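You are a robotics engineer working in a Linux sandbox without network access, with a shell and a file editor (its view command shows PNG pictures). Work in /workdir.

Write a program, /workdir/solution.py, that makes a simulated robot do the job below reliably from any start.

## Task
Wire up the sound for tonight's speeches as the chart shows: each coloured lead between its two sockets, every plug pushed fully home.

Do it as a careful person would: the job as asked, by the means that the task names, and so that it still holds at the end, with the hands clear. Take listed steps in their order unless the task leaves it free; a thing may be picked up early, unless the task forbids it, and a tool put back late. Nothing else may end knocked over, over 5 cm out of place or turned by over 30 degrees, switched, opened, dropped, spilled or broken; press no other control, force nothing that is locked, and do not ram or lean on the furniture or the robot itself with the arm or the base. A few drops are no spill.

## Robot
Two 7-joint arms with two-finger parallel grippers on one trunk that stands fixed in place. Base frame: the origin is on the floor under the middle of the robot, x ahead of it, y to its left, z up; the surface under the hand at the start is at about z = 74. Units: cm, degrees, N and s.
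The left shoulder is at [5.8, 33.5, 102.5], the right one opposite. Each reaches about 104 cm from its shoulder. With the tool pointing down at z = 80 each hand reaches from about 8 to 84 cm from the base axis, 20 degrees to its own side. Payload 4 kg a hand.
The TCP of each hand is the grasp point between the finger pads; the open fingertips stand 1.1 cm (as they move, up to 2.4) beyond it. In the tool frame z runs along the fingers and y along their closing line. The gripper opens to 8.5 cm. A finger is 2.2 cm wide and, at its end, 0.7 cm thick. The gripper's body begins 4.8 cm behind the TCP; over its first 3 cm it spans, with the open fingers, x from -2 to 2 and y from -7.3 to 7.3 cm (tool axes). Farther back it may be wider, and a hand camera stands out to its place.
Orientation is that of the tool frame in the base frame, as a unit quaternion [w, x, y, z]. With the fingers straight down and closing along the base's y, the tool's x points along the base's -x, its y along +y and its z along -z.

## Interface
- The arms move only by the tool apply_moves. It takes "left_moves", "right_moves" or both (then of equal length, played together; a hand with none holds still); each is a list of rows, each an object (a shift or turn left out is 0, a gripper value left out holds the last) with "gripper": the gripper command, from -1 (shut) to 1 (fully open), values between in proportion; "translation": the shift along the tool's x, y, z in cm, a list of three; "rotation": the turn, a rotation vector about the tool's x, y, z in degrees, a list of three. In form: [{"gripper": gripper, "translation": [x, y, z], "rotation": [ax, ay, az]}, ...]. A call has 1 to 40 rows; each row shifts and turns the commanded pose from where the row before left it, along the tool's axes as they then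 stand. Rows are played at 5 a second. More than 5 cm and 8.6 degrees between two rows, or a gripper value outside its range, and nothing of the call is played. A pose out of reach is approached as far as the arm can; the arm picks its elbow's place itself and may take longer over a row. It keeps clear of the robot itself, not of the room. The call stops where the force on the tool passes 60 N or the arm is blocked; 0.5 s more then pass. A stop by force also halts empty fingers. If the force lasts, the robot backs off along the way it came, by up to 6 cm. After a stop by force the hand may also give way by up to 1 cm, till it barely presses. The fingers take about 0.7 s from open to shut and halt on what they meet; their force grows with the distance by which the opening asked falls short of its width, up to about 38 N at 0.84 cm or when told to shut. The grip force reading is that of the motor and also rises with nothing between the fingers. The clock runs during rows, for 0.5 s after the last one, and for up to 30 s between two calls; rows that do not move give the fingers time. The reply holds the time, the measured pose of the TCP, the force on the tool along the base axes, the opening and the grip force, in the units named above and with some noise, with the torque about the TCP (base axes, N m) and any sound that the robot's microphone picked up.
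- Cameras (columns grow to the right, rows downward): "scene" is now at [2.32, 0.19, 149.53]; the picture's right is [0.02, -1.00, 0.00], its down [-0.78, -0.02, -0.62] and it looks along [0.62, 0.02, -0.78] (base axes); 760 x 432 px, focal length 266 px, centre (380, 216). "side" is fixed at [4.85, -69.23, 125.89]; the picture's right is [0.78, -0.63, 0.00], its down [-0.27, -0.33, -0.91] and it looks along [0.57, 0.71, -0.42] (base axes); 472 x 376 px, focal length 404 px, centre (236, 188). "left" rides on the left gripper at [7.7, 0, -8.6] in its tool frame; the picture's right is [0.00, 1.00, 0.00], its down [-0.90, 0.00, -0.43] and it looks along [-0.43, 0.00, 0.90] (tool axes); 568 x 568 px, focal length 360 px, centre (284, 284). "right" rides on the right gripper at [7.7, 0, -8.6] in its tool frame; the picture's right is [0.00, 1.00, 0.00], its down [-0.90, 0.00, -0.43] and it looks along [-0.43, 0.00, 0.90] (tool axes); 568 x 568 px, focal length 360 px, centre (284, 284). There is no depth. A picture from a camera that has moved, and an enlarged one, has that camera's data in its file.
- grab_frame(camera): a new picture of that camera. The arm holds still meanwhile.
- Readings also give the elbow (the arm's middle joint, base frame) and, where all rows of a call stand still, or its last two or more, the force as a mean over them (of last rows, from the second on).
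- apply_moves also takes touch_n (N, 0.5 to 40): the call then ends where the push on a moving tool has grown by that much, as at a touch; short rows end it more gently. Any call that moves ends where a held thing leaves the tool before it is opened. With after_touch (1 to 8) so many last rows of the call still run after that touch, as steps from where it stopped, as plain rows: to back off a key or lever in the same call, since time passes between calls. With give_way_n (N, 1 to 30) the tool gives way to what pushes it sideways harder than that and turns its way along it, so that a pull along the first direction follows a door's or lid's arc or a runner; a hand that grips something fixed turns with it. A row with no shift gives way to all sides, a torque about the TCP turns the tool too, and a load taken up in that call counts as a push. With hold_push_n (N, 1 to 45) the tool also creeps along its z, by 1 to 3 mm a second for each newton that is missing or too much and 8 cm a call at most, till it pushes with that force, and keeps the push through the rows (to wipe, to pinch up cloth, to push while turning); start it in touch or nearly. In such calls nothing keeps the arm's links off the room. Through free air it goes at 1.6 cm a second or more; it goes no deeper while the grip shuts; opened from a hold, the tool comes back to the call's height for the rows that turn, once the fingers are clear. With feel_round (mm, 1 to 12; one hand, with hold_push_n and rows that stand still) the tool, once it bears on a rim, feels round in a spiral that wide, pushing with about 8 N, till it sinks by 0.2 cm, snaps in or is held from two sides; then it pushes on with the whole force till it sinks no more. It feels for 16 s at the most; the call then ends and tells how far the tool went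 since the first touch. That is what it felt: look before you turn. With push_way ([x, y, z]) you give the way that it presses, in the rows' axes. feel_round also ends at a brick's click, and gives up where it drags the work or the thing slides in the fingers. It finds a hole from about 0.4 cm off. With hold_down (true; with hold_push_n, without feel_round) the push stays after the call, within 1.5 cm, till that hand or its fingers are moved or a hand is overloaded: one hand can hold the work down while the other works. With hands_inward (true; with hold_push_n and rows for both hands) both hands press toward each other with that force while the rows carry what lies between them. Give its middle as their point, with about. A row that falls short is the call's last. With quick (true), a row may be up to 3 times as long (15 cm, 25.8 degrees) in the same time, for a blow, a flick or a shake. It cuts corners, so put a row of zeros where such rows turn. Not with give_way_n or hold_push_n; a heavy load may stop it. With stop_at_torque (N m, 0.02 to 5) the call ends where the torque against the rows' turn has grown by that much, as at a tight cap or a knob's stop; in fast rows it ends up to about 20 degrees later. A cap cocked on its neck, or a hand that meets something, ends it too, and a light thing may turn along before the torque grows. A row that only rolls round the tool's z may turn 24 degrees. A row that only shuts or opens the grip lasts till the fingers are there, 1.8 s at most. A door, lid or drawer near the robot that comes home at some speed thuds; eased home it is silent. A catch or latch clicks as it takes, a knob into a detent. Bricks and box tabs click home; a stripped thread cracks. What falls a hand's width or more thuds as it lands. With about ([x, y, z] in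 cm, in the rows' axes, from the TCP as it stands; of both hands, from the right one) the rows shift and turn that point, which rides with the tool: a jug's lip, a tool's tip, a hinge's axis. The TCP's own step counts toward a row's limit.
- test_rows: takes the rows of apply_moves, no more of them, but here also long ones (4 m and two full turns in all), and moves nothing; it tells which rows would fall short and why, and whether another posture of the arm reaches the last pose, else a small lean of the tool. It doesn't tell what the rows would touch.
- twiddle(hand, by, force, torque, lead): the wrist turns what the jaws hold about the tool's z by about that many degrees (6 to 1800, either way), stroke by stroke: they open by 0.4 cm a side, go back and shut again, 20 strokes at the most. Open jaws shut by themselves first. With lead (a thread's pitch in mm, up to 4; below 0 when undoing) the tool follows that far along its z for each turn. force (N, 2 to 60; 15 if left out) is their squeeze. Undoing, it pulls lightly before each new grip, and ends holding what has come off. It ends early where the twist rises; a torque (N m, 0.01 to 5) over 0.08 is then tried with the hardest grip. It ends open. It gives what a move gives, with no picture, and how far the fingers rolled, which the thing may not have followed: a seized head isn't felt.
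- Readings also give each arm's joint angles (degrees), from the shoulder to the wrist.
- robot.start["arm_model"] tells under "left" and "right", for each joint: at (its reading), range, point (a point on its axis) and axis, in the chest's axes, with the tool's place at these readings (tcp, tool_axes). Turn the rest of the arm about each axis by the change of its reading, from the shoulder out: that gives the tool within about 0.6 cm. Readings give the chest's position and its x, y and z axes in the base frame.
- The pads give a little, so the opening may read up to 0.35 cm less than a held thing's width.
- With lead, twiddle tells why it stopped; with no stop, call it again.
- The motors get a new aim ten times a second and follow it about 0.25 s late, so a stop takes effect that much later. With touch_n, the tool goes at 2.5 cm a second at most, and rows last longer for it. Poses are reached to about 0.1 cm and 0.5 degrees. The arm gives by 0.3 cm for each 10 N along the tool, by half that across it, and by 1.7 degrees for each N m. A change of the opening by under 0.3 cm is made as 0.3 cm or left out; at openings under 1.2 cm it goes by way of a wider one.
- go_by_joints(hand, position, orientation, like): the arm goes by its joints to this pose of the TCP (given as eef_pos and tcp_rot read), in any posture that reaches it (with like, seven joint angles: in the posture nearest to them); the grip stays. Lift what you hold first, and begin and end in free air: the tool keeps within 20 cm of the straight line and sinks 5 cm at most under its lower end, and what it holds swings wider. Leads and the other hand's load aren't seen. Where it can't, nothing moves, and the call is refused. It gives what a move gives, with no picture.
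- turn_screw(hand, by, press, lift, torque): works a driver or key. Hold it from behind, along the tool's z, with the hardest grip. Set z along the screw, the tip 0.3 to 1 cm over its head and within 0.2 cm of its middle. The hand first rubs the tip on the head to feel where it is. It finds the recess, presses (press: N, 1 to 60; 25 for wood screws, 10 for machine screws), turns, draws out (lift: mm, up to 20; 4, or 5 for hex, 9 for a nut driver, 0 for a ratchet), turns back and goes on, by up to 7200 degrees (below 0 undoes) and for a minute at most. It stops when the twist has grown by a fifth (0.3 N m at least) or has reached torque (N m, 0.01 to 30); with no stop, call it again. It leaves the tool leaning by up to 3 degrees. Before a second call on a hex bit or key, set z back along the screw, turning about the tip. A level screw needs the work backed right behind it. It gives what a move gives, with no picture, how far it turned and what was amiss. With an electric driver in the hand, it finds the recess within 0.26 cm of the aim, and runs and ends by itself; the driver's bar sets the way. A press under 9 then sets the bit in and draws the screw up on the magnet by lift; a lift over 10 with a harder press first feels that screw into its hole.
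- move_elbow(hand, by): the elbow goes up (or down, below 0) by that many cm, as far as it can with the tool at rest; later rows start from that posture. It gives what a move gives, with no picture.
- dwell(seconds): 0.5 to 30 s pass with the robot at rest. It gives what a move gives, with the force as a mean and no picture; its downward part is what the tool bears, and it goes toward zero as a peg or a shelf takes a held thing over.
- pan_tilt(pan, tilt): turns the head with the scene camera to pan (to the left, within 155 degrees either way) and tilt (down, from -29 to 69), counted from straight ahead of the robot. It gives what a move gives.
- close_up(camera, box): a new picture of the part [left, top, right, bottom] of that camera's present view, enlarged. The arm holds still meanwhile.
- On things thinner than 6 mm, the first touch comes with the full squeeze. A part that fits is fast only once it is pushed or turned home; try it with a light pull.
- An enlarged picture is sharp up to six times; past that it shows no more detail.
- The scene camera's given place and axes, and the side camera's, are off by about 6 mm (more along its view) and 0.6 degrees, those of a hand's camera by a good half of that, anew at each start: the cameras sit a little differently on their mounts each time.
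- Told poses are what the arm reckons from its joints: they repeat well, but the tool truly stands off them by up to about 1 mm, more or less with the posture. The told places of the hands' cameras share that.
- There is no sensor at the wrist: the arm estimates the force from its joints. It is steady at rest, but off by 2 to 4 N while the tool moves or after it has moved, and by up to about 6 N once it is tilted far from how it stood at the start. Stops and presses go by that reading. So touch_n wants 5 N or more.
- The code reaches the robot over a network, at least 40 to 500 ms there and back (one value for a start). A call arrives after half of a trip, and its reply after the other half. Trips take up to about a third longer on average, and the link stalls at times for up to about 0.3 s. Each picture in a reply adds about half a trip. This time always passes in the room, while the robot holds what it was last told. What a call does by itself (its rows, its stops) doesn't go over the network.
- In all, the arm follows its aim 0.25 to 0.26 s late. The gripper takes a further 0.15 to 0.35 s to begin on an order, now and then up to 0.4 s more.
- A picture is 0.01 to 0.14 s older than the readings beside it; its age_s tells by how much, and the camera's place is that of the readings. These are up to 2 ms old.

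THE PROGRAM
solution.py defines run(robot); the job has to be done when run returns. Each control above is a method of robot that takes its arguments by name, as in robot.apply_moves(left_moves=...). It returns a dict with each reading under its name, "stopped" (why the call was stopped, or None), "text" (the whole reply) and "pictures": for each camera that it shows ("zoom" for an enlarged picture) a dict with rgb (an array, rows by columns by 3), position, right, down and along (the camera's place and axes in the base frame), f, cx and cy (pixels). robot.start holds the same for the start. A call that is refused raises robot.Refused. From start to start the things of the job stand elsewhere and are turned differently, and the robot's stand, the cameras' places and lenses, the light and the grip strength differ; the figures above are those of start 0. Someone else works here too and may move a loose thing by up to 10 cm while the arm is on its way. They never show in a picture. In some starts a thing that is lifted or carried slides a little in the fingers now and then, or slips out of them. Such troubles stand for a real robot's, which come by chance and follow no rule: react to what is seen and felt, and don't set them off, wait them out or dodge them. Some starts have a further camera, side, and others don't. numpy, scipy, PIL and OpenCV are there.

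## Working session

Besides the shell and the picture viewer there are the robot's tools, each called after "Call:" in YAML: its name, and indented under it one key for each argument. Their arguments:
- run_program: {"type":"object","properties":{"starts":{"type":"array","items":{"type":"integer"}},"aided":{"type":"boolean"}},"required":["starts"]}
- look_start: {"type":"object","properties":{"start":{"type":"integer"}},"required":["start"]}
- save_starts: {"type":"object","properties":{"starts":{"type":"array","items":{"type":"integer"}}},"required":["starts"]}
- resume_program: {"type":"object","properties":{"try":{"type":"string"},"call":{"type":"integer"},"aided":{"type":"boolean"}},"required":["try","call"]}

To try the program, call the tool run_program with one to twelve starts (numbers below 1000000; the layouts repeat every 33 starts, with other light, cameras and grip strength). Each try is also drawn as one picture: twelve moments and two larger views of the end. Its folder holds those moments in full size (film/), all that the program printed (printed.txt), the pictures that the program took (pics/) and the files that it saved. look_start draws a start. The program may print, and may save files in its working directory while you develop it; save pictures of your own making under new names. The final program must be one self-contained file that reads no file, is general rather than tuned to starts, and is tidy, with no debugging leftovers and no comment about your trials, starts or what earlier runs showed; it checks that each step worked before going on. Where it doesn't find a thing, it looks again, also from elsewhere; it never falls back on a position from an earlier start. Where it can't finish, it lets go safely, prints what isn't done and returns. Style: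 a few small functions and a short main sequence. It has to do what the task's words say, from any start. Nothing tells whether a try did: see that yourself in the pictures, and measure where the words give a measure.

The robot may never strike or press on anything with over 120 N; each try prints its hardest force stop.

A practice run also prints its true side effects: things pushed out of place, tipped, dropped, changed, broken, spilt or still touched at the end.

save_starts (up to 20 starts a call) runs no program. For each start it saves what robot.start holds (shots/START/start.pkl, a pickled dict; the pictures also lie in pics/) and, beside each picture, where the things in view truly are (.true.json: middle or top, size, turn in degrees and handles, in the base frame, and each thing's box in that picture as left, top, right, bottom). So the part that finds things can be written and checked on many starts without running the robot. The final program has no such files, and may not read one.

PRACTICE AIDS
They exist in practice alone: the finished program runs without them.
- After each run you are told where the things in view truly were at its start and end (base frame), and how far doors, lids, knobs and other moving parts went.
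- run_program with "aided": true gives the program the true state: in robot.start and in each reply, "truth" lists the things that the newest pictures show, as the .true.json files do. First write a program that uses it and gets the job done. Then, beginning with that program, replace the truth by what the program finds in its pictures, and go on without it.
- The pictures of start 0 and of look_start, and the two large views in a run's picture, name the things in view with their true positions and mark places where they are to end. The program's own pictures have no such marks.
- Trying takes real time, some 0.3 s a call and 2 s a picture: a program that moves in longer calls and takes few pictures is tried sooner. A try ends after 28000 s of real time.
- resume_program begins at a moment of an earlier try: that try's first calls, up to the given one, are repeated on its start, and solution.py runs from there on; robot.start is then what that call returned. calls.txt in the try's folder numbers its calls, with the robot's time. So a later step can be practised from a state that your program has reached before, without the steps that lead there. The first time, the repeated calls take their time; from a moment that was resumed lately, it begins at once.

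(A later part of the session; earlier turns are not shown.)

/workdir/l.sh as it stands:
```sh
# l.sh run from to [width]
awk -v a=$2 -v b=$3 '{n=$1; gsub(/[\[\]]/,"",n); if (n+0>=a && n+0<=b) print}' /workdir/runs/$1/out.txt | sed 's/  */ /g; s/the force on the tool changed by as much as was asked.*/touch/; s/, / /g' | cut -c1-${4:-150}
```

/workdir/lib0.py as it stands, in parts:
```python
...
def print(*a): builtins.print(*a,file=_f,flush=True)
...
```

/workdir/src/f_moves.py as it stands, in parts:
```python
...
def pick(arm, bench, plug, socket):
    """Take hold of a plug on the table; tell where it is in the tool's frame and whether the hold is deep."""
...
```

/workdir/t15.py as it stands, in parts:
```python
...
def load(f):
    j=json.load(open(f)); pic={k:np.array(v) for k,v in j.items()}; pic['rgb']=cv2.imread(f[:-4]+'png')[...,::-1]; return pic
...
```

View /workdir/runs/020_start39/film.png

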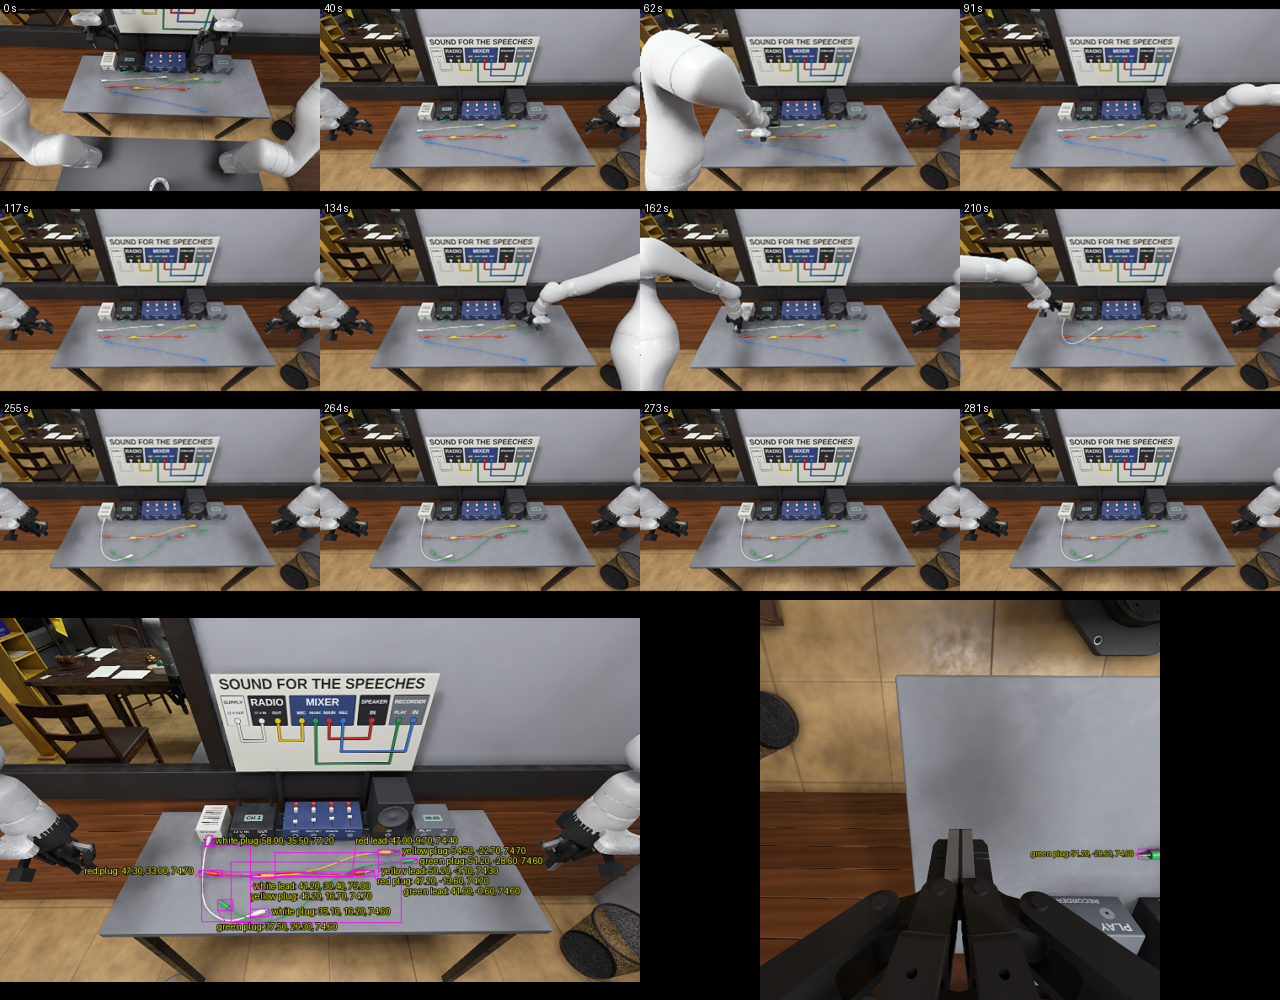

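```bash
cd /workdir && cat > st4.py <<'E'
import re,glob,sys,pickle,numpy as np
for d in sorted(glob.glob('runs/'+sys.argv[1])):
    try: b=[e for e in pickle.load(open(d+'/log.pkl','rb')) if e['tag']=='bearings'][0]
    except IndexError: continue
    z=[np.mean([p[2] for p in a[1].values()])-77.2 for a in b['arms']]
    R={'l':[],'r':[]}; pick=None
    for l in open(d+'/out.txt'):
        if '] pick' in l: pick=[float(v) for v in l.split(']')[2].split('[')[0].split()]
        elif 'TASK' in l: pick=None; col=l.split()[3][0]
        elif l.startswith('   '): last=l.split()
        elif '] down' in l and pick: R[last[2]].append(f"{float(l.split()[2])*100:.0f}{col}"+('*' if pick[2]>0.04 else ''))
    print(d[5:],*[f"| {zz*100:.0f}: "+' '.join(R[h]) for h,zz in zip('lr',z)])
E
python3 st4.py '0[12][890]*' ; sh l.sh 020_start60 78 121 118 | cut -c1-118 | grep -vE "^ (8[0-3]|10[0-9]|11[0-4]) "; sh l.sh 020_start59 229 229 300
```

```text
018_start0 | 7: -3y* -7y -4w -2r* -6w -5g | 22: -7r -7b 35b* -6b -5g
018_start13 | -4: -8w -1w* 31y* -8y -8r -8g | 0: -9r -2b* -6b -6g
018_start14 | -8: -6w 34w* 28y* -6y -6r 23g* -1g | 0: -9r -8b -6b -8g
018_start17 | -3: -8y -3y -7w -2w -6r 4g* | -2: -4r -6b -4b -1g
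018_start29 | -16: -8w -8w 50y* -7y -5y* -8r 19g* 16g* -4g | -3: -5r -5g 22b* -9b 25b* -7b
018_start32 | -0: -9y -11w 3y* -7r -6w -9g | -1: -4r -4b -6b 14g*
019_start35 | 6: -0w 1w -1y 1y | -4: -10r -13r -9g -15g 17b* -13b
019_start36 | -11: -7w 31w* -6w -8y 23y* -9r -7g | -9: -6r -6b -4b -5g
019_start38 | 3: -5w 25w* -1w 38y* -4y 32y* -4r 37r* -2r -6g | 3: -6r -7b -8b 35g -7g
019_start40 | -19: -9y -6y -7w 29w* 21w* -4w -7r -6g | 11: -7r -2b -10b -8g
019_start43 | 4: -2y* 31w* -5w 48w* 20w* | 2: -5y -6r 29r* -4b -5b -5g -4g
019_start44 | -19: -8w 15w* -5w -9y -8y -6r 29b* -7b -6g | -10: -8r 19b* -7g
019_start45 | -14: -7w -3w 16y* 30y* | 7: -7r -7r -6b -9b -3g -9g
019_start48 | -1: -9w 50w* 30w* -8w 28y* -6y | 7: 31r* -1r -3b 18b* -8b -2g -5g
019_start49 | 2: -8w -5w* -10y -8y | 3: -4r* -7r -8b -7b -3g -5g
019_start51 | -14: -12y -13y -9w -13w 15r* -10g | -2: -6r -7b -8b -9g
019_start55 | 5: -5w 34w* -4w -5y 66y* -5y -5g | 4: -2r* -4r* -7r -6b -4b -4g
020_start34 | 5: -7y -4w 31w* 13w* | -13: 21y* 7r 34r* 4r 2b 7b 8g 6g 6g
020_start39 | -2: -8w 27w* | 16: 
020_start52 | 3: -8w -2w* -8y 13y* -5g | 14: 39r* 5r* 32r* 21b* -5b 2g
020_start54 | -8: -7w 26w* -3w -4y 29y* -6r -5g | -0: -7r -5b -5b -8g
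020_start56 | -6: -4y* 32y* -6w -3w* -8r 35g* 23g* | 4: -5r 33b* -5b -7b -6g
020_start57 | 5: -4w 26w* -5w -2y 16y* -3g | 3: -6r -8r -7b -4b -4g
020_start58 | 14: -1w -1w 22y* 38y* -0y -0r -2g | -1: 4r* 7b* 22b* -4b -6g
020_start59 | 7: 2w 38w* 3w 5y 34y* 3y 2g | 1: -8r -8r -4b -5b 24g* -5g
020_start60 | -3: -8w -5w 7w* 12y* -4y | -2: 29r* -6r -5b -4b -7g -5g
020_start61 | -7: 30w* -4w -1w 4y* -6y 26r* -7g | -4: -9r -5b -8b -7g
020_start63 | -2: -9y 21y* 31w* -9w 25w* -7w -9r -7g | 6: -3r -5b -4b -3g
020_start64 | -12: -13w -3w* 26y* 13y* -13r -14g | -0: -7r -4b -6b -7g
 78 t119.4 l 1r [51.91 19.65 76.5] y95.0 t8.2 F [-0.1 -0.1 3.8] g 2.44 J 12 47 -14 96 -155 -45 -136 
 79 t120.6 l 1r [51.89 19.61 76.54] y95.0 t8.1 F [-0.6 -1.7 3.5] g 1.18 J 12 47 -14 96 -155 -45 -136 
[81] carry -10.92 12 0
[85] held [ 0.03 -0.09 -0.18] 9.0 0.64
 86 t135.1 l 2r touch_n=10 [54.04 30.66 79.24] y-0.0 t17.1 F [0.3 -1.8 0.5] g 1.18 J -16 39 -28 116 -117 -21 -62 
 87 t136.3 l 3r [55.49 30.7 79.27] y-0.0 t17.1 F [-1.0 -1.4 -0.5] g 1.18 J -17 41 -30 113 -119 -23 -59 
 88 t137.1 l 1r [55.56 30.57 79.17] y0.1 t17.2 F [-1.1 -1.9 -0.6] g 1.18 J -17 41 -29 113 -119 -23 -60 
 89 t137.9 l 1r [55.45 30.56 79.18] y-0.0 t17.2 F [-1.1 -2.2 -0.2] g 1.18 J -17 41 -29 114 -118 -22 -60 
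[89] aligned [56.41 30.47 77.18] [59.62 30.44 77.18] [([56.3 30.5 77.3] 46.0 99) ([51.6 -0.7 74.7] -142.0 88)]
 90 t140.5 l 12r touch_n=9 [56.22 30.51 79.2] y-0.0 t16.9 F [-1.6 -2.2 -0.9] g 1.18 J -18 42 -31 112 -120 -24 -58 STOP
[90] pushed [ 0.05 -0.02 0.01] 0.05
 91 t157.2 l 3r feel_round=3 hold_push_n=10 [56.63 30.56 78.72] y-0.4 t16.4 F [-0.3 -0.3 -0.7] g 1.18 J -17 43 -30 111
[91] felt [ 0.44 0.02 -0.5 ] [([57.4 30.5 76.9] 48.0 99) ([51.6 -0.7 74.7] -124.0 88)]
 92 t158.0 l 1r [56.63 30.56 78.73] y-0.5 t16.3 F [-4.1 -0.4 1.1] g 1.18 J -17 43 -31 110 -120 -25 -56 
 93 t158.7 l 1r [56.64 30.56 78.73] y-0.6 t16.2 F [-7.9 -1.3 2.4] g 1.18 J -18 43 -31 110 -121 -25 -56 
 94 t159.5 l 1r [56.64 30.55 78.74] y-0.3 t16.0 F [-11.1 -1.4 1.8] g 1.18 J -18 43 -31 110 -121 -26 -56 
 95 t160.3 l 1r [56.64 30.55 78.73] y-0.4 t16.2 F [-14.5 -1.7 3.1] g 1.18 J -18 43 -31 110 -121 -25 -56 
 96 t161.1 l 1r [56.66 30.56 78.75] y-0.6 t16.0 F [-17.7 -2.5 3.3] g 1.18 J -18 43 -32 110 -121 -26 -55 
 97 t161.9 l 1r [56.68 30.54 78.73] y-0.3 t16.2 F [-21.3 -2.1 4.3] g 1.18 J -17 43 -31 110 -121 -25 -56 
 98 t162.7 l 1r [56.71 30.55 78.72] y-0.5 t16.3 F [-22.0 -2.8 3.2] g 1.18 J -17 43 -31 110 -120 -25 -56 
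 99 t163.5 l 1r [56.78 30.57 78.66] y-0.1 t16.1 F [-23.4 -1.7 2.1] g 1.18 J -18 44 -32 110 -121 -26 -56 
[105] ring [ 0. 0.04 -0.01] 0.98
[105] gap 0.68 0.98 [([57.5 30.5 76.8] 44.0 99) ([51.6 -0.7 74.7] -121.0 88)]
[107] sleeve
[113] ring [0. 0.01 0.02] 0.98
[113] gap 0.7 0.98 [([57.5 30.5 76.8] 44.0 100) ([51.6 -0.7 74.7] -112.0 88)]
 115 t182.9 l 3r touch_n=10 [53.71 30.4 78.41] y0.4 t29.9 F [-1.5 0.2 -0.2] g 3.18 J 34 44 42 131 -128 29 -64 
[115] sleeve
 116 t184.5 l 1r [53.7 30.41 78.43] y0.4 t29.9 F [-1.5 0.3 0.2] g 0.33 J 34 44 42 131 -128 29 -64 
 117 t185.7 l 1r [53.7 30.41 78.43] y0.4 t29.9 F [-1.3 0.3 -0.1] g 1.59 J 34 44 42 131 -128 29 -64 
 118 t188.6 l 2r [54.54 30.49 84.2] y-0.4 t15.3 F [-0.9 -0.8 -0.6] g 3.18 J 36 37 47 113 -52 35 -135 
[121] ring [ 0. 0.01 -0.05] 0.98
[121] gap 0.71 0.98 [([57.5 30.5 76.8] 44.0 100) ([51.6 -0.7 74.7] -101.0 88)]
 229 t438.1 l 19r [59.64 -15.38 85.86] y-65.5 t0.2 F [-0.1 0.6 -0.1] g 6.01 J 42 79 -49 1 -131 -100 23 
[229] SETBACK the left arm was held up
```

```bash
cd /workdir && wc -l src/*.py && cat b.sh && cat src/a_head.py src/b_arm.py
```

```text
  114 src/a_head.py
  128 src/b_arm.py
  225 src/c_sockets.py
  134 src/d_map.py
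   87 src/e_hand.py
  217 src/f_moves.py
  264 src/g_plan.py
   31 src/z_dev.py
 1200 total
cd /workdir; cat src/[a-g]_*.py src/z_dev.py > solution.py; python3 -m pyflakes solution.py 2>/dev/null || python3 -m py_compile solution.py
"""Wire up the sound units as the chart shows.

The head camera reads the chart and maps the leads. The hand cameras measure the sockets and the
plug between the fingers. Each plug is freed if need be, picked up, lined up and pushed home.
Lengths are in cm, angles in degrees and forces in N, all in the robot's base frame.
"""
from collections import Counter, namedtuple
from contextlib import contextmanager, suppress
from itertools import product

import cv2
import numpy as np
from scipy import ndimage
from scipy.optimize import least_squares
from scipy.sparse.csgraph import dijkstra, minimum_spanning_tree
from scipy.spatial.distance import cdist
from scipy.spatial.transform import Rotation

X, Y, Z = np.eye(3)
SIDE = {"left": 1, "right": -1}
TABLE = 74.0
SOCKET_HEIGHT = 3.2
RING_RADIUS = 0.95
BODY = 3.0  # length of a plug's body
SLEEVE = 1.0  # length of the cone between body and cord
CELL = 0.1  # grid step of the table maps

Kind = namedtuple("Kind", "radius pin pin_radius hue")
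KINDS = {
    "white": Kind(0.6, 1.0, 0.275, None),
    "yellow": Kind(0.7, 3.0, 0.32, 50),
    "red": Kind(0.7, 3.0, 0.32, 2),
    "green": Kind(0.6, 1.4, 0.175, 135),
    "blue": Kind(0.6, 1.4, 0.175, 210),
}
LABEL = {colour: number for number, colour in enumerate(KINDS, 1)}
SOCKETS = 2 * len(KINDS)


class Setback(Exception):
    """A step did not work."""


def unit(v):
    return v / np.maximum(np.linalg.norm(v, axis=-1, keepdims=True), 1e-9)


def heading(yaw):
    return np.array([np.cos(np.radians(yaw)), np.sin(np.radians(yaw)), 0.0])


def yaw_of(v):
    return float(np.degrees(np.arctan2(v[1], v[0])))


def sheet(origin, row_axis, rows, column_axis, columns):
    """A plane grid of points."""
    return origin + np.multiply.outer(rows, row_axis)[:, None] + np.multiply.outer(columns, column_axis)


# ---------------------------------------------------------------- pictures

def project(pic, points):
    d = points - pic["position"]
    scale = pic["f"] / np.maximum(d @ pic["along"], 1e-3)
    return np.stack([pic["cx"] + scale * (d @ pic["right"]), pic["cy"] + scale * (d @ pic["down"])], -1)


def remounted(pic, error):
    """The picture with its camera shifted by error[:3] and turned by error[3:], in its own axes."""
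    axes = np.c_[pic["right"], pic["down"], pic["along"]]
    right, down, along = (axes @ Rotation.from_rotvec(error[3:], degrees=True).as_matrix()).T
    return dict(pic, position=pic["position"] + axes @ error[:3], right=right, down=down, along=along)


def sample(image, pixels):
    at = (pixels - 0.5).astype(np.float32)
    return cv2.remap(image.astype(np.float32), at[..., 0], at[..., 1], cv2.INTER_LINEAR)


def inset(pic, pixels):
    """How far pixels lie inside the picture's border."""
    return np.minimum(pixels, pic["rgb"].shape[1::-1] - pixels).min(-1)


def flatten(pics, grid):
    """What the pictures show at a grid of points; black where none shows it."""
    image, best = np.zeros(grid.shape, np.float32), np.ones(grid.shape[:2])
    for pic in pics:
        pixels = project(pic, grid)
        depth = inset(pic, pixels)
        image = np.where((depth > best)[..., None], sample(pic["rgb"], pixels), image)
        best = np.maximum(best, depth)
    return image


class Camera:
    """A camera whose pictures are corrected for how it sits on its mount."""

    def __init__(self, robot, name):
        self.robot, self.name, self.error = robot, name, np.zeros(6)

    def picture(self):
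        return remounted(self.robot.grab_frame(camera=self.name)["pictures"][self.name], self.error)

    def close_up(self, view, points):
        """An enlarged picture of that part of the present view which holds the points."""
        pixels = project(view, np.reshape(points, (-1, 3)))
        size = np.array(view["rgb"].shape[1::-1])
        low = np.clip(pixels.min(0), 0, size - 40)
        box = [int(v) for v in (*low, *np.clip(pixels.max(0), low + 40, size))]
        return remounted(self.robot.close_up(camera=self.name, box=box)["pictures"]["zoom"], self.error)


# ---------------------------------------------------------------- arms

FINGERTIP = 2.35  # how far the nearly shut fingertips stand beyond the TCP
POSTURE = [-77, 30, -61, 105, -150, -62, 5]  # a parked arm's joints: elbow out, wrist free to turn far both ways


def attitude(yaw, tilt=0.0, lean=0.0):
    """Fingers down, the camera behind them as seen along yaw; tilt swings them ahead, lean to the left."""
    return Rotation.from_euler("xyz", [lean, -tilt, yaw], degrees=True).as_matrix() @ np.diag([-1.0, 1, -1])


def hand_outline(gap):
    """Points on the outside of the hand, in its own frame."""
    sections = [(FINGERTIP, -1.1, 1.1, gap / 2 + 0.75), (0.8, -1.1, 1.1, gap / 2 + 1.4),
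                (-1.0, -1.2, 1.2, gap / 2 + 1.7), (-2.2, -1.6, 1.6, gap / 2 + 3.2), (-4.8, -2, 2, gap / 2 + 4.6),
                (-7.5, -2, 2, 6.5), (-7.9, -3.8, 3.8, 4.3), (-14, -4.6, 4.6, 4.6)]
    points = [(x, y, z) for z, low, high, wide in sections for x in (low, high) for y in np.linspace(-wide, wide, 7)]
    return np.array(points + [(x, y, z) for x in (6, 11) for y in (-2.5, 2.5) for z in (-7.5, -12)])


class Arm:
    """One arm, with the pose that it was last told to take."""

    def __init__(self, robot, name):
        self.robot, self.name = robot, name
        self.reading, self.sounds = robot.start, []
        self.aim, self.gap, self.parked = self.pose(), 8.5, False
        self.camera = Camera(robot, name)
        self.shoulder = np.add(robot.start["chest position"], robot.start["arm_model"][name]["point"][1])
        self.sockets = {}

    def read(self, what):
        return np.array(self.reading[f"{self.name}_{what}"], float)

    def pose(self):
        return self.read("eef_pos"), Rotation.from_quat(np.roll(self.read("tcp_rot"), -1)).as_matrix()

    def place(self, point):
        """Where a point of the tool stands."""
        position, rotation = self.pose()
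        return position + rotation @ point

    def heard(self, sound):
        return any(sound in line for line in self.sounds)

    def play(self, rows, **options):
        """Play rows; tell whether they were stopped or fell short."""
        self.reading = self.robot.apply_moves(**{f"{self.name}_moves": rows}, **options)
        self.parked = False
        self.sounds += [line for line in self.reading["text"].splitlines() if line.startswith("heard")]
        halted = bool(self.reading["stopped"]) or "out of reach" in self.reading["text"]
        if halted:
            self.aim = self.pose()
        return halted

    def move(self, position, rotation=None, step=4.0, gap=None, **options):
        """Go straight to a pose, by step cm a row; tell whether the move ended early."""
        start, turned = self.aim
        rotation = turned if rotation is None else rotation
        turn = Rotation.from_matrix(rotation @ turned.T).as_rotvec()
        count = 1 + int(max(np.linalg.norm(position - start) / step, np.degrees(np.linalg.norm(turn)) / min(8, 3 * step)))
        rows = []
        for i in range(count):
            axes = Rotation.from_rotvec(turn * i / count).as_matrix() @ turned
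            rows.append({"translation": ((position - start) @ axes / count).tolist(),
                         "rotation": (np.degrees(turn) @ axes / count).tolist()})
        if gap is not None:
            self.gap, rows[0]["gripper"] = gap, gap / 4.25 - 1
        self.aim = position, rotation
        return any(self.play(rows[first:first + 40], **options) for first in range(0, count, 40))

    def go(self, *pose, **options):
        """A move that has to arrive."""
        if self.move(*pose, **options):
            raise Setback(f"the {self.name} arm was held up")

    def shift(self, vector, **options):
        return self.move(self.aim[0] + vector, **options)

    def settle(self, position, rotation, point, tolerance):
        """Correct by small steps till a point of the tool stands where that pose puts it."""
        for _ in range(4):
            miss = position + rotation @ point - self.place(point)
            if np.linalg.norm(miss) < tolerance:
                break
            self.shift(miss * min(0.7, 0.3 / np.linalg.norm(miss)))

    def look(self):
        """A picture from the hand's camera, taken once the arm has come to rest."""
        self.reading = self.robot.dwell(seconds=0.7)
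        return self.camera.picture()

    def grip(self, gap):
        self.gap = gap
        self.play([{"gripper": gap / 4.25 - 1}])
        return self.read("finger_gap")

    def release(self):
        self.grip(min(8.5, float(self.read("finger_gap")) + 1.3))
        self.aim = self.pose()

    def reaches(self, position, rotation):
        wrist = position - 31 * rotation[:, 2] - self.shoulder
        twist = SIDE[self.name] * (yaw_of(-rotation[:, 0]) - yaw_of(wrist))
        return 27 < np.linalg.norm(wrist) < 71 and -185 < twist < 160

    def give_way(self):
        """Go a little the way that a cord pulls the hand."""
        self.shift(unit(self.read("wrist_force") * [1, 1, 0]) * 2.5, touch_n=15)

    def park(self):
        """Rise clear of the leads and go to the side of the table, out of the head camera's view."""
        for pull in range(8, 40, 3):
            if not self.shift(Z * max(0.0, TABLE + 18 - self.aim[0][2]), touch_n=pull):
                break
            self.give_way()
        else:
            raise Setback(f"the {self.name} hand is caught")
        self.go(np.array([38, SIDE[self.name] * 55, TABLE + 20]), attitude(0))
        if abs(self.read("joint angles") - POSTURE).max() > 20:
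            note("posture", self.read("joint angles"))  #DEV
            with suppress(self.robot.Refused):
                self.reading = self.robot.go_by_joints(
                    hand=self.name, position=self.aim[0].tolist(), orientation=[0, 0, 1, 0], like=POSTURE)
            self.aim = self.pose()
        self.parked = True
```

```bash
cd /workdir && cat src/g_plan.py
```

```text
# ---------------------------------------------------------------- loose ends

End = namedtuple("End", "plug seen socket")  # a loose end of a lead, whether its plug shows, and where it goes


def far_end(table, colour, start):
    """A stand-in for the plug at the visible end of a cord that is farthest from start."""
    cord = table.cord(colour, start)
    last = np.argsort(cord.distance)[-4:]
    return Plug(colour, cord.points[last[-1]], unit(-cord.way[last].sum(0)))


def loose_ends(table, bench, colour):
    """The ends of a lead that are not plugged in; the left one goes to the left socket."""
    empty = [socket for socket in bench.pair(colour) if socket not in bench.filled]
    anchors = [bench.sockets[socket] for socket in bench.pair(colour) if socket in bench.filled]
    ends = [(plug, True) for plug in table.plugs[colour] if plug.axis @ bench.inward < 0.7
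            or all(np.linalg.norm(plug.front - anchor) > 5 for anchor in anchors)][:len(empty)]
    while len(ends) < len(empty):
        known = [plug.front for plug, _ in ends] + anchors + [bench.origin]
        ends.append((far_end(table, colour, known[0]), False))
    ends.sort(key=lambda end: -end[0].front @ bench.along)
    return [End(*end, socket) for end, socket in zip(ends, empty)]


def overhang(bench, table, end):
    """How far an end has to be drawn in to clear the plugged-in leads that it meets outside its socket."""
    cord = table.cord(end.plug.colour, end.plug.front)
    outside = (cord.points - bench.sockets[end.socket]) @ bench.outward(end.socket) > 3
    met = np.zeros_like(outside)
    for socket in bench.filled - set(bench.pair(end.plug.colour)):
        met |= cdist(cord.points, table.cord(bench.wiring[socket], bench.sockets[socket]).points).min(1) < 1
    return max(cord.distance[outside & met] + KINDS[end.plug.colour].pin + 2, default=0)


def servers(arms, bench, socket):
    """The arms that can plug into a socket, the nearer one first."""
    mouth = bench.sockets[socket]
    return [arm for arm in nearest_first(arms, mouth)
            if socket in arm.sockets and arm.reaches(mouth + Z * 2, attitude(bench.yaw, 8))]


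def nearest_first(arms, point):
    return sorted(arms, key=lambda arm: np.linalg.norm(arm.shoulder - point))


def picker(arms, bench, plug, socket):
    """An arm that can take the plug to its socket, if there is one."""
    return next((arm for arm in servers(arms, bench, socket) if can_stand(arm, bench, *grasp(plug, socket), 2.6)), None)


def hampered(arms, bench, table, end):
    """Whether an end has to be moved before it can be picked up and carried to its socket."""
    (colour, front, axis), radius = end.plug, KINDS[end.plug.colour].radius
    covered = table.clutter(front, axis, patch(-BODY - SLEEVE, -0.4, 0, 0.1), colour) > 0.06
    hemmed_in = table.tall[table.cells(front, axis, patch(-3, -0.8, radius + 0.3, radius + 0.9))].astype(bool).mean() > 0.12
    return (not end.seen or covered or hemmed_in or bench.mishaps_at(front) > 0
            or picker(arms, bench, end.plug, end.socket) is None or overhang(bench, table, end) > KINDS[colour].pin + 3.5)


def dangling(bench, end):
    """Whether an end hangs over the table's edge."""
    return not end.seen and bench.margin(end.plug.front) < 4


# ---------------------------------------------------------------- freeing plugs that cannot be picked up

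def trailing(plug, hold, length, shift):
    """Where a plug ends up when its cord is held length behind it and shifted; a long stretch swings and trails."""
    offset = plug.front - hold
    swung = offset - shift * np.clip((length - 8.5) / 4, 0, 1)
    return plug._replace(front=hold + shift + swung * min(1, length / np.linalg.norm(swung)),
                         axis=heading(yaw_of(plug.axis) + yaw_of(swung) - yaw_of(offset)))


def relocate(arm, arms, bench, table, end):
    """Move the lead in the hand so that its end comes to lie clear, where it can be picked up."""
    plug, cord = end.plug, table.cord(end.plug.colour, end.plug.front)
    hold = np.r_[arm.place(Z * FINGERTIP)[:2], plug.front[2]]
    nearest = np.linalg.norm(cord.points - hold, axis=1).argmin()
    way, length = cord.way[nearest], max(cord.distance[nearest], np.linalg.norm(plug.front - hold))
    other = cord.points[cord.distance.argmax()] - bench.inward * 3
    tether = cord.distance.max() - length - 10
    draw = overhang(bench, table, end)

    def cost(shift):
        moved, goal = trailing(plug, hold, length, shift), hold + shift
        shortfalls = (10 - bench.depth(moved.front), (14 if dangling(bench, end) else 5) - bench.margin(moved.front),
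                      9 - bench.depth(goal), 4 - bench.margin(goal), draw and draw - (plug.front - moved.front) @ plug.axis)
        return (100 * table.clutter(moved.front, moved.axis, patch(-4.5, 2.5, 0, 2.5, 0.3), plug.colour, metal=False)
                + 20 * (picker(arms, bench, moved, end.socket) is None) + 100 * (not arm.reaches(goal, arm.aim[1]))
                + 3 * np.maximum(shortfalls, 0).sum() + 0.4 * np.linalg.norm(shift)
                + 0.2 * np.linalg.norm(moved.front - bench.sockets[end.socket])
                + (10 if bench.tethered(plug.colour) else 0.1) * max(0, np.linalg.norm(other - goal) - tether))

    shift = min((heading(yaw) * far for yaw in range(0, 360, 15) for far in (4, 6, 8, 11, 14, 18, 23)), key=cost)
    note("relocate", arm.name, hold, length, shift, cost(shift), trailing(plug, hold, length, shift).front)  #DEV
    if dangling(bench, end):
        arm.go(arm.aim[0] + Z * 5, touch_n=SNAG)
    lifted = arm.aim[0] + Z * 2.5
    arm.go(lifted + way * min(0.0, shift @ way) / 2, touch_n=SNAG)
    arm.go(lifted + shift - bench.inward * max(0.0, 8 - bench.depth(lifted + shift)), touch_n=SNAG)


def pinch_place(arms, bench, table, end):
    """(drawback, arm, point, way) for the best place to pinch a cord: near its end and clear of other leads."""
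    colour = end.plug.colour
    cord = table.cord(colour, end.plug.front)
    first = max(5, overhang(bench, table, end) - KINDS[colour].pin)
    last = cord.distance.max() - (18 if bench.tethered(colour) else 5)
    places = [(distance + 300 * table.clutter(point, way, patch(-1.4, 1.4, 0, 1.7), colour) + 20 * (distance < first)
               + 10 * bench.mishaps_at(point) + 10 * max(0, distance - last), point, way)
              for point, way, distance in zip(*cord) if distance > 5]
    for drawback, point, way in sorted(places, key=lambda place: place[0]):
        for arm, facing in product(nearest_first(arms, point), sorted((way, -way), key=lambda v: -v @ bench.inward)):
            if can_stand(arm, bench, point, attitude(yaw_of(facing)), 2):
                return drawback, arm, point, facing
    return np.inf, None, None, None


def pinch(arm, bench, colour, point, way):
    """Take a cord between the fingertips."""
    cord = look_closer(arm, bench, point + way * 2, way, 0.25).cord(colour, point + way * 6)
    i = np.linalg.norm(cord.points - point, axis=1).argmin()
    if np.linalg.norm(cord.points[i] - point) > 1.5 or cord.way[i] @ way < 0.8:
        raise Setback(f"the {colour} cord is not where it was seen")
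    set_down(arm, cord.points[i], attitude(yaw_of(cord.way[i])), 1.6, 0.3)
    if arm.grip(0) < 0.12:
        raise Setback(f"the fingers missed the {colour} cord")


def rake(arms, bench, table, end):
    """Hook the fingers behind an end that lies close to the units and pull it out; tell whether there was room."""
    cord = table.cord(end.plug.colour, end.plug.front)
    for point in sorted(cord.points[bench.depth(cord.points) < 7],
                        key=lambda point: np.linalg.norm(point - cord.points[abs(cord.distance - 4).argmin()])):
        for yaw, tilt, lean, behind in ((0, 8, 0, 1.8), (0, 25, 0, 1.8), (90, 0, -38, 1.4), (-90, 0, 38, 1.4)):
            spot, rotation = point + bench.inward * behind, attitude(bench.yaw + yaw, tilt, lean)
            if bench.mishaps_at(spot) or table.clutter(spot, bench.inward, patch(0.6 - behind, 0.8, 0, 0.9), None):
                continue
            for arm in nearest_first(arms, point):
                if can_stand(arm, bench, spot, rotation, 0.1):
                    note("rake", arm.name, point, yaw, tilt, lean)  #DEV
                    bench.mishaps.append(spot)  # if the lead is still here afterwards, another spot is to be tried
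                    arm.go(standing(spot, rotation, 0.1) + Z * 8 - bench.inward * 8, rotation, gap=0.1)
                    set_down(arm, spot, rotation, 0.1, 0.6)
                    arm.shift(bench.inward * (bench.depth(point) - 8.5), touch_n=SNAG)
                    return True
    return False


def free(arms, bench, table, end):
    """Bring an end into the open by its cord."""
    colour = end.plug.colour
    drawback, arm, point, way = pinch_place(arms, bench, table, end)
    note("free", drawback, point)  #DEV
    if drawback > 9 and bench.depth(end.plug.front) < 8 and rake(arms, bench, table, end):
        return
    if arm is None:
        raise Setback(f"the {colour} lead lies where the fingers cannot get at it")
    with bench.trying(point):
        pinch(arm, bench, colour, point, way)
        relocate(arm, arms, bench, table, end)


# ---------------------------------------------------------------- the job

def survey(head, bench):
    """Map the table and note which sockets have their plugs."""
    image, grid, pics = bench.top_view(head)
    table = Map(bench, image, grid)
    bench.filled = {socket for socket in range(SOCKETS) if occupied(pics, bench, table, socket)}
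    bench.home &= bench.filled
    note("SURVEY", sorted(bench.filled)); shot("top", image)  #DEV
    keep("survey", pics=pics)  #DEV
    return table


def choose(arms, bench, table, tries):
    """The loose ends of the lead to see to next, the one to start with first.

    Plugs that lie under the sockets or hang off the table are freed before any lead is wired.
    Then the leads with the shortest spans go first, so that none has to wind round another.
    """
    def detour(end):
        return ((end.plug.front - bench.sockets[end.socket]) @ bench.outward(end.socket) - 200 * dangling(bench, end)
                + 2 * overhang(bench, table, end) + 10 * hampered(arms, bench, table, end) + 2 * tries[end.socket])

    def rank(ends):
        first, spent = ends[0], tries[ends[0].socket]
        span = np.ptp(bench.sockets[bench.pair(first.plug.colour)] @ bench.along)
        delay = 20 * crowding(table, first.plug, 1.3) + 10 * max(0, spent - 5)
        if hampered(arms, bench, table, first):
            urgent = dangling(bench, first) or bench.depth(first.plug.front) < 7
            return span + delay + 15 * max(1, spent - 1) - 70 * urgent - 30 * (len(ends) == 1)
        return span + delay - 100 * (len(ends) == 1)

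    leads = [sorted(loose_ends(table, bench, colour), key=detour) for colour in KINDS]
    return min(filter(None, leads), key=rank)


def see_to(arms, bench, table, ends, attempt):
    """Plug in the first of a lead's loose ends, or make it ready for that; every fourth attempt takes it as it lies."""
    end, careful = ends[0], attempt % 4
    arm = picker(arms, bench, end.plug, end.socket) if end.seen else None
    note("TASK", end.socket, end.plug.colour, end.plug.front, yaw_of(end.plug.axis), end.seen, arm and arm.name, hampered(arms, bench, table, end), overhang(bench, table, end))  #DEV
    if arm is None or careful and hampered(arms, bench, table, end):
        return free(arms, bench, table, end)
    with bench.trying(end.plug.front):
        plug, deep = pick(arm, bench, end.plug, end.socket)
    if careful and not deep:
        return relocate(arm, arms, bench, table, end)
    draw = sum(max(overhang(bench, table, other), 12 * (bench.depth(other.plug.front) < 7)) for other in ends[1:])
    carry(arm, bench, plug, end.socket, draw)
    insert(arm, bench, plug, end.socket)
    return make_fast(arm, bench, end.socket)


def check_all(arms, bench):
    """Go over all the plugs once more."""
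    for arm in arms:
        for socket in range(SOCKETS):
            if arm in servers(arms, bench, socket)[:1]:
                make_fast(arm, bench, socket)
        withdraw(arm, bench)


def wire_up(robot, head, arms, bench):
    """Survey the table and take one step at a time till all the plugs are home."""
    tries = Counter()
    while max(tries.values(), default=0) < 12:
        try:
            tries["look"] += 1
            for arm in arms:
                withdraw(arm, bench)
            table = survey(head, bench)
            if len(bench.filled) == SOCKETS:
                tries["check"] += 3
                return check_all(arms, bench)
            ends = choose(arms, bench, table, tries)
            tries["look"] = 0
            tries[ends[0].socket] += 1
            see_to(arms, bench, table, ends, tries[ends[0].socket])
        except (Setback, robot.Refused) as setback:
            print(f"Setback: {setback}.")
            note("SETBACK", setback)  #DEV
    for arm in arms:
        with suppress(Setback):
            withdraw(arm, bench)
    unwired = sorted({colour for socket, colour in enumerate(bench.wiring) if socket not in bench.filled})
    raise Setback(f"these leads are not wired: {', '.join(unwired)}" if unwired else "not every plug is fully home")


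def run(robot):
    head, arms = Camera(robot, "scene"), [Arm(robot, name) for name in SIDE]
    try:
        for arm in arms:
            arm.park()
        bench = get_bearings(robot, head, arms)
        keep("bearings", head=head.error, arms=[(a.camera.error, a.sockets, a.shoulder) for a in arms], bench=dict(vars(bench)))  #DEV
        wire_up(robot, head, arms, bench)
        print("All five leads are wired as the chart shows, every plug fully home.")
    except (Setback, robot.Refused) as setback:
        print(f"Not done: {setback}.")
```

```bash
cd /workdir && cat src/f_moves.py
```

```text
# ---------------------------------------------------------------- handling

CARRY_HEIGHT = 6.0
SNAG = 10  # a pull that ends a move with a lead in hand
HOME = 0.15  # a plug whose front stands nearer to its socket than this is fully home


def standing(point, rotation, gap):
    """Where the TCP is when the fingertips stand on the table around a point."""
    lowest = (hand_outline(gap) @ rotation[2]).min()
    return np.r_[(point - rotation[:, 2] * FINGERTIP)[:2], TABLE + 0.1 - lowest]


def can_stand(arm, bench, point, rotation, gap):
    position = standing(point, rotation, gap)
    return (bench.margin(point) > 1 and arm.reaches(position, rotation)
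            and not bench.blocks(position + hand_outline(gap) @ rotation.T))


def set_down(arm, point, rotation, gap, leeway):
    """Lower the fingertips till they touch the table, or something less than leeway above it; tell their height."""
    position = standing(point, rotation, gap)
    arm.go(position + Z * 6, rotation, gap=gap)
    arm.go(position + Z * 1.8, step=1, touch_n=8)
    arm.settle(position + Z * 1.8, rotation, Z * FINGERTIP, 0.12)
    arm.shift(Z * -2.1, step=0.25, touch_n=6)
    height = arm.pose()[0][2] - position[2]
    note("down", height)  #DEV
    arm.shift(Z * 0.08)
    if height > leeway:
        raise Setback("something lies under the fingers")
    return height


def look_closer(arm, bench, point, way, height):
    """Map the table around a point with the hand camera, for things of that height."""
    point = np.r_[point[:2], TABLE + height]
    above = point + way * 2 + Z * 11
    arm.go(above - bench.inward * max(0.0, 8.5 - bench.depth(above)), attitude(yaw_of(way)), gap=6)
    steps = np.arange(-9, 9, CELL)
    grid = sheet(point, -X, steps, -Y, steps)
    return Map(bench, flatten([arm.look()], grid), grid)


def grasp(plug, socket):
    """Where and how the fingers take a plug; they slant more where the tall speaker would be in the hand's way."""
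    return plug.front - plug.axis * 1.75, attitude(yaw_of(plug.axis), 15 if socket == Bench.SPEAKER else 8)


def crowding(table, plug, width):
    """How much of other leads lies within that width beside a plug, where the fingers go."""
    radius = KINDS[plug.colour].radius
    return table.clutter(plug.front, plug.axis, patch(-3.1, -0.7, radius, radius + width), plug.colour)


def close_on(arm, plug):
    """Shut the fingers on a plug's body; tell where it is in the tool's frame."""
    if abs(arm.grip(0) - 2 * KINDS[plug.colour].radius) > 0.15:
        raise Setback(f"the fingers did not close on the {plug.colour} plug alone")
    position, rotation = arm.pose()
    return Plug(plug.colour, (plug.front - position) @ rotation * [1, 0, 1], unit(plug.axis @ rotation * [1, 0, 1]))


def pick(arm, bench, plug, socket):
    """Take hold of a plug on the table; tell where it is in the tool's frame and whether the hold is deep."""
    radius, pin, _, _ = KINDS[plug.colour]
    table = look_closer(arm, bench, plug.front, plug.axis, radius)
    near = [seen for seen in table.plugs[plug.colour]
            if np.linalg.norm(seen.front - plug.front) < 2.5 and seen.axis @ plug.axis > 0.8]
    if not near or not can_stand(arm, bench, *grasp(near[0], socket), 1.6):
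        raise Setback(f"the {plug.colour} plug is not where it was seen")
    plug = near[0]._replace(front=near[0].front - near[0].axis * radius / 3)  # seen from behind, its top juts out
    note("pick", plug.front + plug.axis * (pin - 4) / 2, yaw_of(plug.axis), crowding(table, plug, 0.3), crowding(table, plug, 1.3), truth(plug.colour))  #DEV
    height = set_down(arm, *grasp(plug, socket), 2 * radius + (0.6 if crowding(table, plug, 1.3) else 1.2), radius)
    if height < 0.25 and crowding(table, plug, 0.3) > 0.15:  # close above a cord that lies against the plug
        arm.shift(Z * (0.3 - height))
        height = 0.3
    held = close_on(arm, plug)
    if table.clutter(plug.front, plug.axis, patch(0.3, pin, 0, 0.1), plug.colour, metal=False) > 0.1:
        arm.go(arm.aim[0] + Z * 0.5 - plug.axis * (pin + 1), touch_n=SNAG)  # draw the pin from under a cord
    return held, height < radius - 0.37


def pin_tip(plug):
    return plug.front + plug.axis * KINDS[plug.colour].pin


def level_pose(plug, tip, yaw):
    """The pose that holds a plug level, its pin's tip at that point."""
    rotation = attitude(yaw, np.degrees(np.arcsin(plug.axis[2])))
    return tip - rotation @ pin_tip(plug), rotation


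def carry(arm, bench, plug, socket, draw):
    """Bring a plug before its socket; go past it first if that is needed to draw the other end along by draw."""
    tip = arm.sockets[socket] - bench.inward * 7 + Z * (CARRY_HEIGHT - SOCKET_HEIGHT)
    (goal, rotation), outward = level_pose(plug, tip, bench.yaw), bench.outward(socket)
    arm.go(np.r_[arm.aim[0][:2], goal[2]], touch_n=SNAG)
    arm.go(arm.aim[0] - bench.inward * max(0.0, 9 - bench.depth(arm.aim[0])), touch_n=SNAG)
    outside = (arm.aim[0] - goal) @ outward
    beyond = [goal - bench.inward * 2 + outward * way for way in np.arange(max(outside, 1), outside + draw - 6)]
    beyond = [place for place in beyond if bench.margin(place) > 2 and arm.reaches(place, rotation)]
    note("carry", outside, draw, len(beyond))  #DEV
    if beyond:
        arm.move(beyond[-1], rotation, touch_n=SNAG)
    elif outside > 10:  # an early turn makes the cord bow away from the units
        arm.go(goal + outward * outside / 2, rotation, touch_n=SNAG)
    if arm.read("finger_gap") < 1:
        raise Setback(f"the {plug.colour} plug slipped out of the fingers")
    arm.go(goal, rotation, touch_n=SNAG)


def press(arm, bench, point, at_rest, force):
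    """Push on by small steps, giving way to side loads, till the plug has snapped and goes no deeper."""
    position, rotation = arm.pose()
    line = before = position + rotation @ point
    for _ in range(30):
        position, turned = arm.pose()
        at, load = position + turned @ point, arm.read("wrist_force") - at_rest
        push = -load @ bench.inward
        if push > force or arm.heard("snap") and push > 8 and (at - before) @ bench.inward < 0.06:
            break
        sideways = 0.4 * (line - at) + 0.025 * load
        step = sideways + bench.inward * (0.2 - sideways @ bench.inward)
        righted = (Rotation.from_matrix(rotation @ turned.T) ** 0.8).as_matrix() @ arm.aim[1]
        before = at
        if arm.move(arm.aim[0] + (arm.aim[1] - righted) @ point + step, righted, step=0.5):
            break
    arm.move(*arm.pose(), step=0.5)


def insert(arm, bench, plug, socket):
    """Guide the pin into its socket, feeling for the hole if need be, and let go once the plug holds by itself."""
    mouth, pin, waiting = arm.sockets[socket], KINDS[plug.colour].pin, arm.aim

    def entered():
        return (arm.place(pin_tip(plug)) - mouth) @ bench.inward / pin

    arm.sounds.clear()
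    for spiral in (3, 5, 7):
        plug = inspect(arm, plug)
        position, rotation = level_pose(plug, mouth - bench.inward * 0.7, bench.yaw)
        stroke = bench.inward * (1 + 0.65 * pin)
        if bench.blocks(position + stroke + hand_outline(1.4) @ rotation.T, room=-0.3):
            raise Setback(f"the {plug.colour} plug has shifted too far in the fingers")
        arm.go(position - bench.inward * 1.5, rotation, touch_n=SNAG)
        arm.go(position, step=0.5)
        arm.settle(position, rotation, pin_tip(plug), 0.08)
        at_rest = arm.read("wrist_force")
        note("aligned", arm.place(plug.front + plug.axis * (pin - 4) / 2), mouth, truth(plug.colour))  #DEV
        arm.shift(stroke, step=0.15, touch_n=9)
        note("pushed", arm.place(pin_tip(plug)) - mouth, entered())  #DEV
        if entered() < 0.4:
            arm.play([{}] * 3, feel_round=spiral, hold_push_n=10, push_way=(bench.inward @ rotation).tolist(),
                     about=pin_tip(plug).tolist())
            arm.aim = arm.pose()
            note("felt", arm.place(pin_tip(plug)) - mouth, truth(plug.colour))  #DEV
        if entered() > 0.22:
            press(arm, bench, plug.front, at_rest, 22 if pin < 2 else 12)
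            return arm.release()
        arm.shift(bench.inward * -2.5, step=0.5)
        arm.go(*waiting, touch_n=SNAG)
    raise Setback(f"the {plug.colour} pin did not find its socket")


def press_by_sleeve(arm, bench, socket, gap, force):
    """Push on the shoulder of a plug that stands gap from home; this grip cannot slide or cock it."""
    rotation, corner = attitude(bench.yaw, 30), np.array([-1.1, 0, FINGERTIP - 0.3])
    position = arm.sockets[socket] - bench.inward * (gap + BODY + 0.3) - rotation @ corner
    arm.go(position + Z * 2, rotation, step=2)
    arm.go(position, step=1, touch_n=SNAG)
    arm.settle(position, rotation, corner, 0.1)
    at_rest = arm.read("wrist_force")
    note("sleeve")  #DEV
    arm.sounds.clear()
    if arm.grip(0) > 0.5:
        press(arm, bench, corner, at_rest, force)
    arm.release()


def unplug(arm, bench, socket, gap):
    """Pull out a plug that has jammed gap from home."""
    plug = Plug(bench.wiring[socket], arm.sockets[socket] - bench.inward * gap, bench.inward)
    point, rotation = grasp(plug, socket)
    arm.go(point - rotation[:, 2] * 1.3 - bench.inward * 0.3, rotation, step=1, touch_n=SNAG)
    close_on(arm, plug)
    arm.shift(bench.inward * -5, step=0.3, touch_n=40)


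def make_fast(arm, bench, socket):
    """See to it that the plug in a socket is fully home; one that has not been heard to snap is pressed harder."""
    for force in (32, 42, None):
        gap = seat_gap(arm, bench, socket)
        if gap < HOME and (arm.heard("snap") or socket in bench.home or not force):
            bench.home.add(socket)
            return
        bench.home.discard(socket)
        if force:
            press_by_sleeve(arm, bench, socket, gap, force)
    if gap > 2 * HOME:
        unplug(arm, bench, socket, gap)
    raise Setback(f"the {bench.wiring[socket]} plug does not go fully home")


def withdraw(arm, bench):
    """Lay down whatever the hand holds, let go and leave the table."""
    if arm.gap == 0:
        if arm.read("finger_gap") > 0.1 and arm.pose()[0][2] > TABLE + 3.6:
            if np.linalg.norm(arm.read("wrist_force")[:2]) > 5:
                arm.give_way()
            arm.shift(-bench.inward * max(0.0, 9 - bench.depth(arm.aim[0])), touch_n=8)
            arm.shift(Z * (TABLE + FINGERTIP - arm.aim[0][2]), step=0.4, touch_n=6)
        arm.release()
    if not arm.parked:
        arm.park()
```

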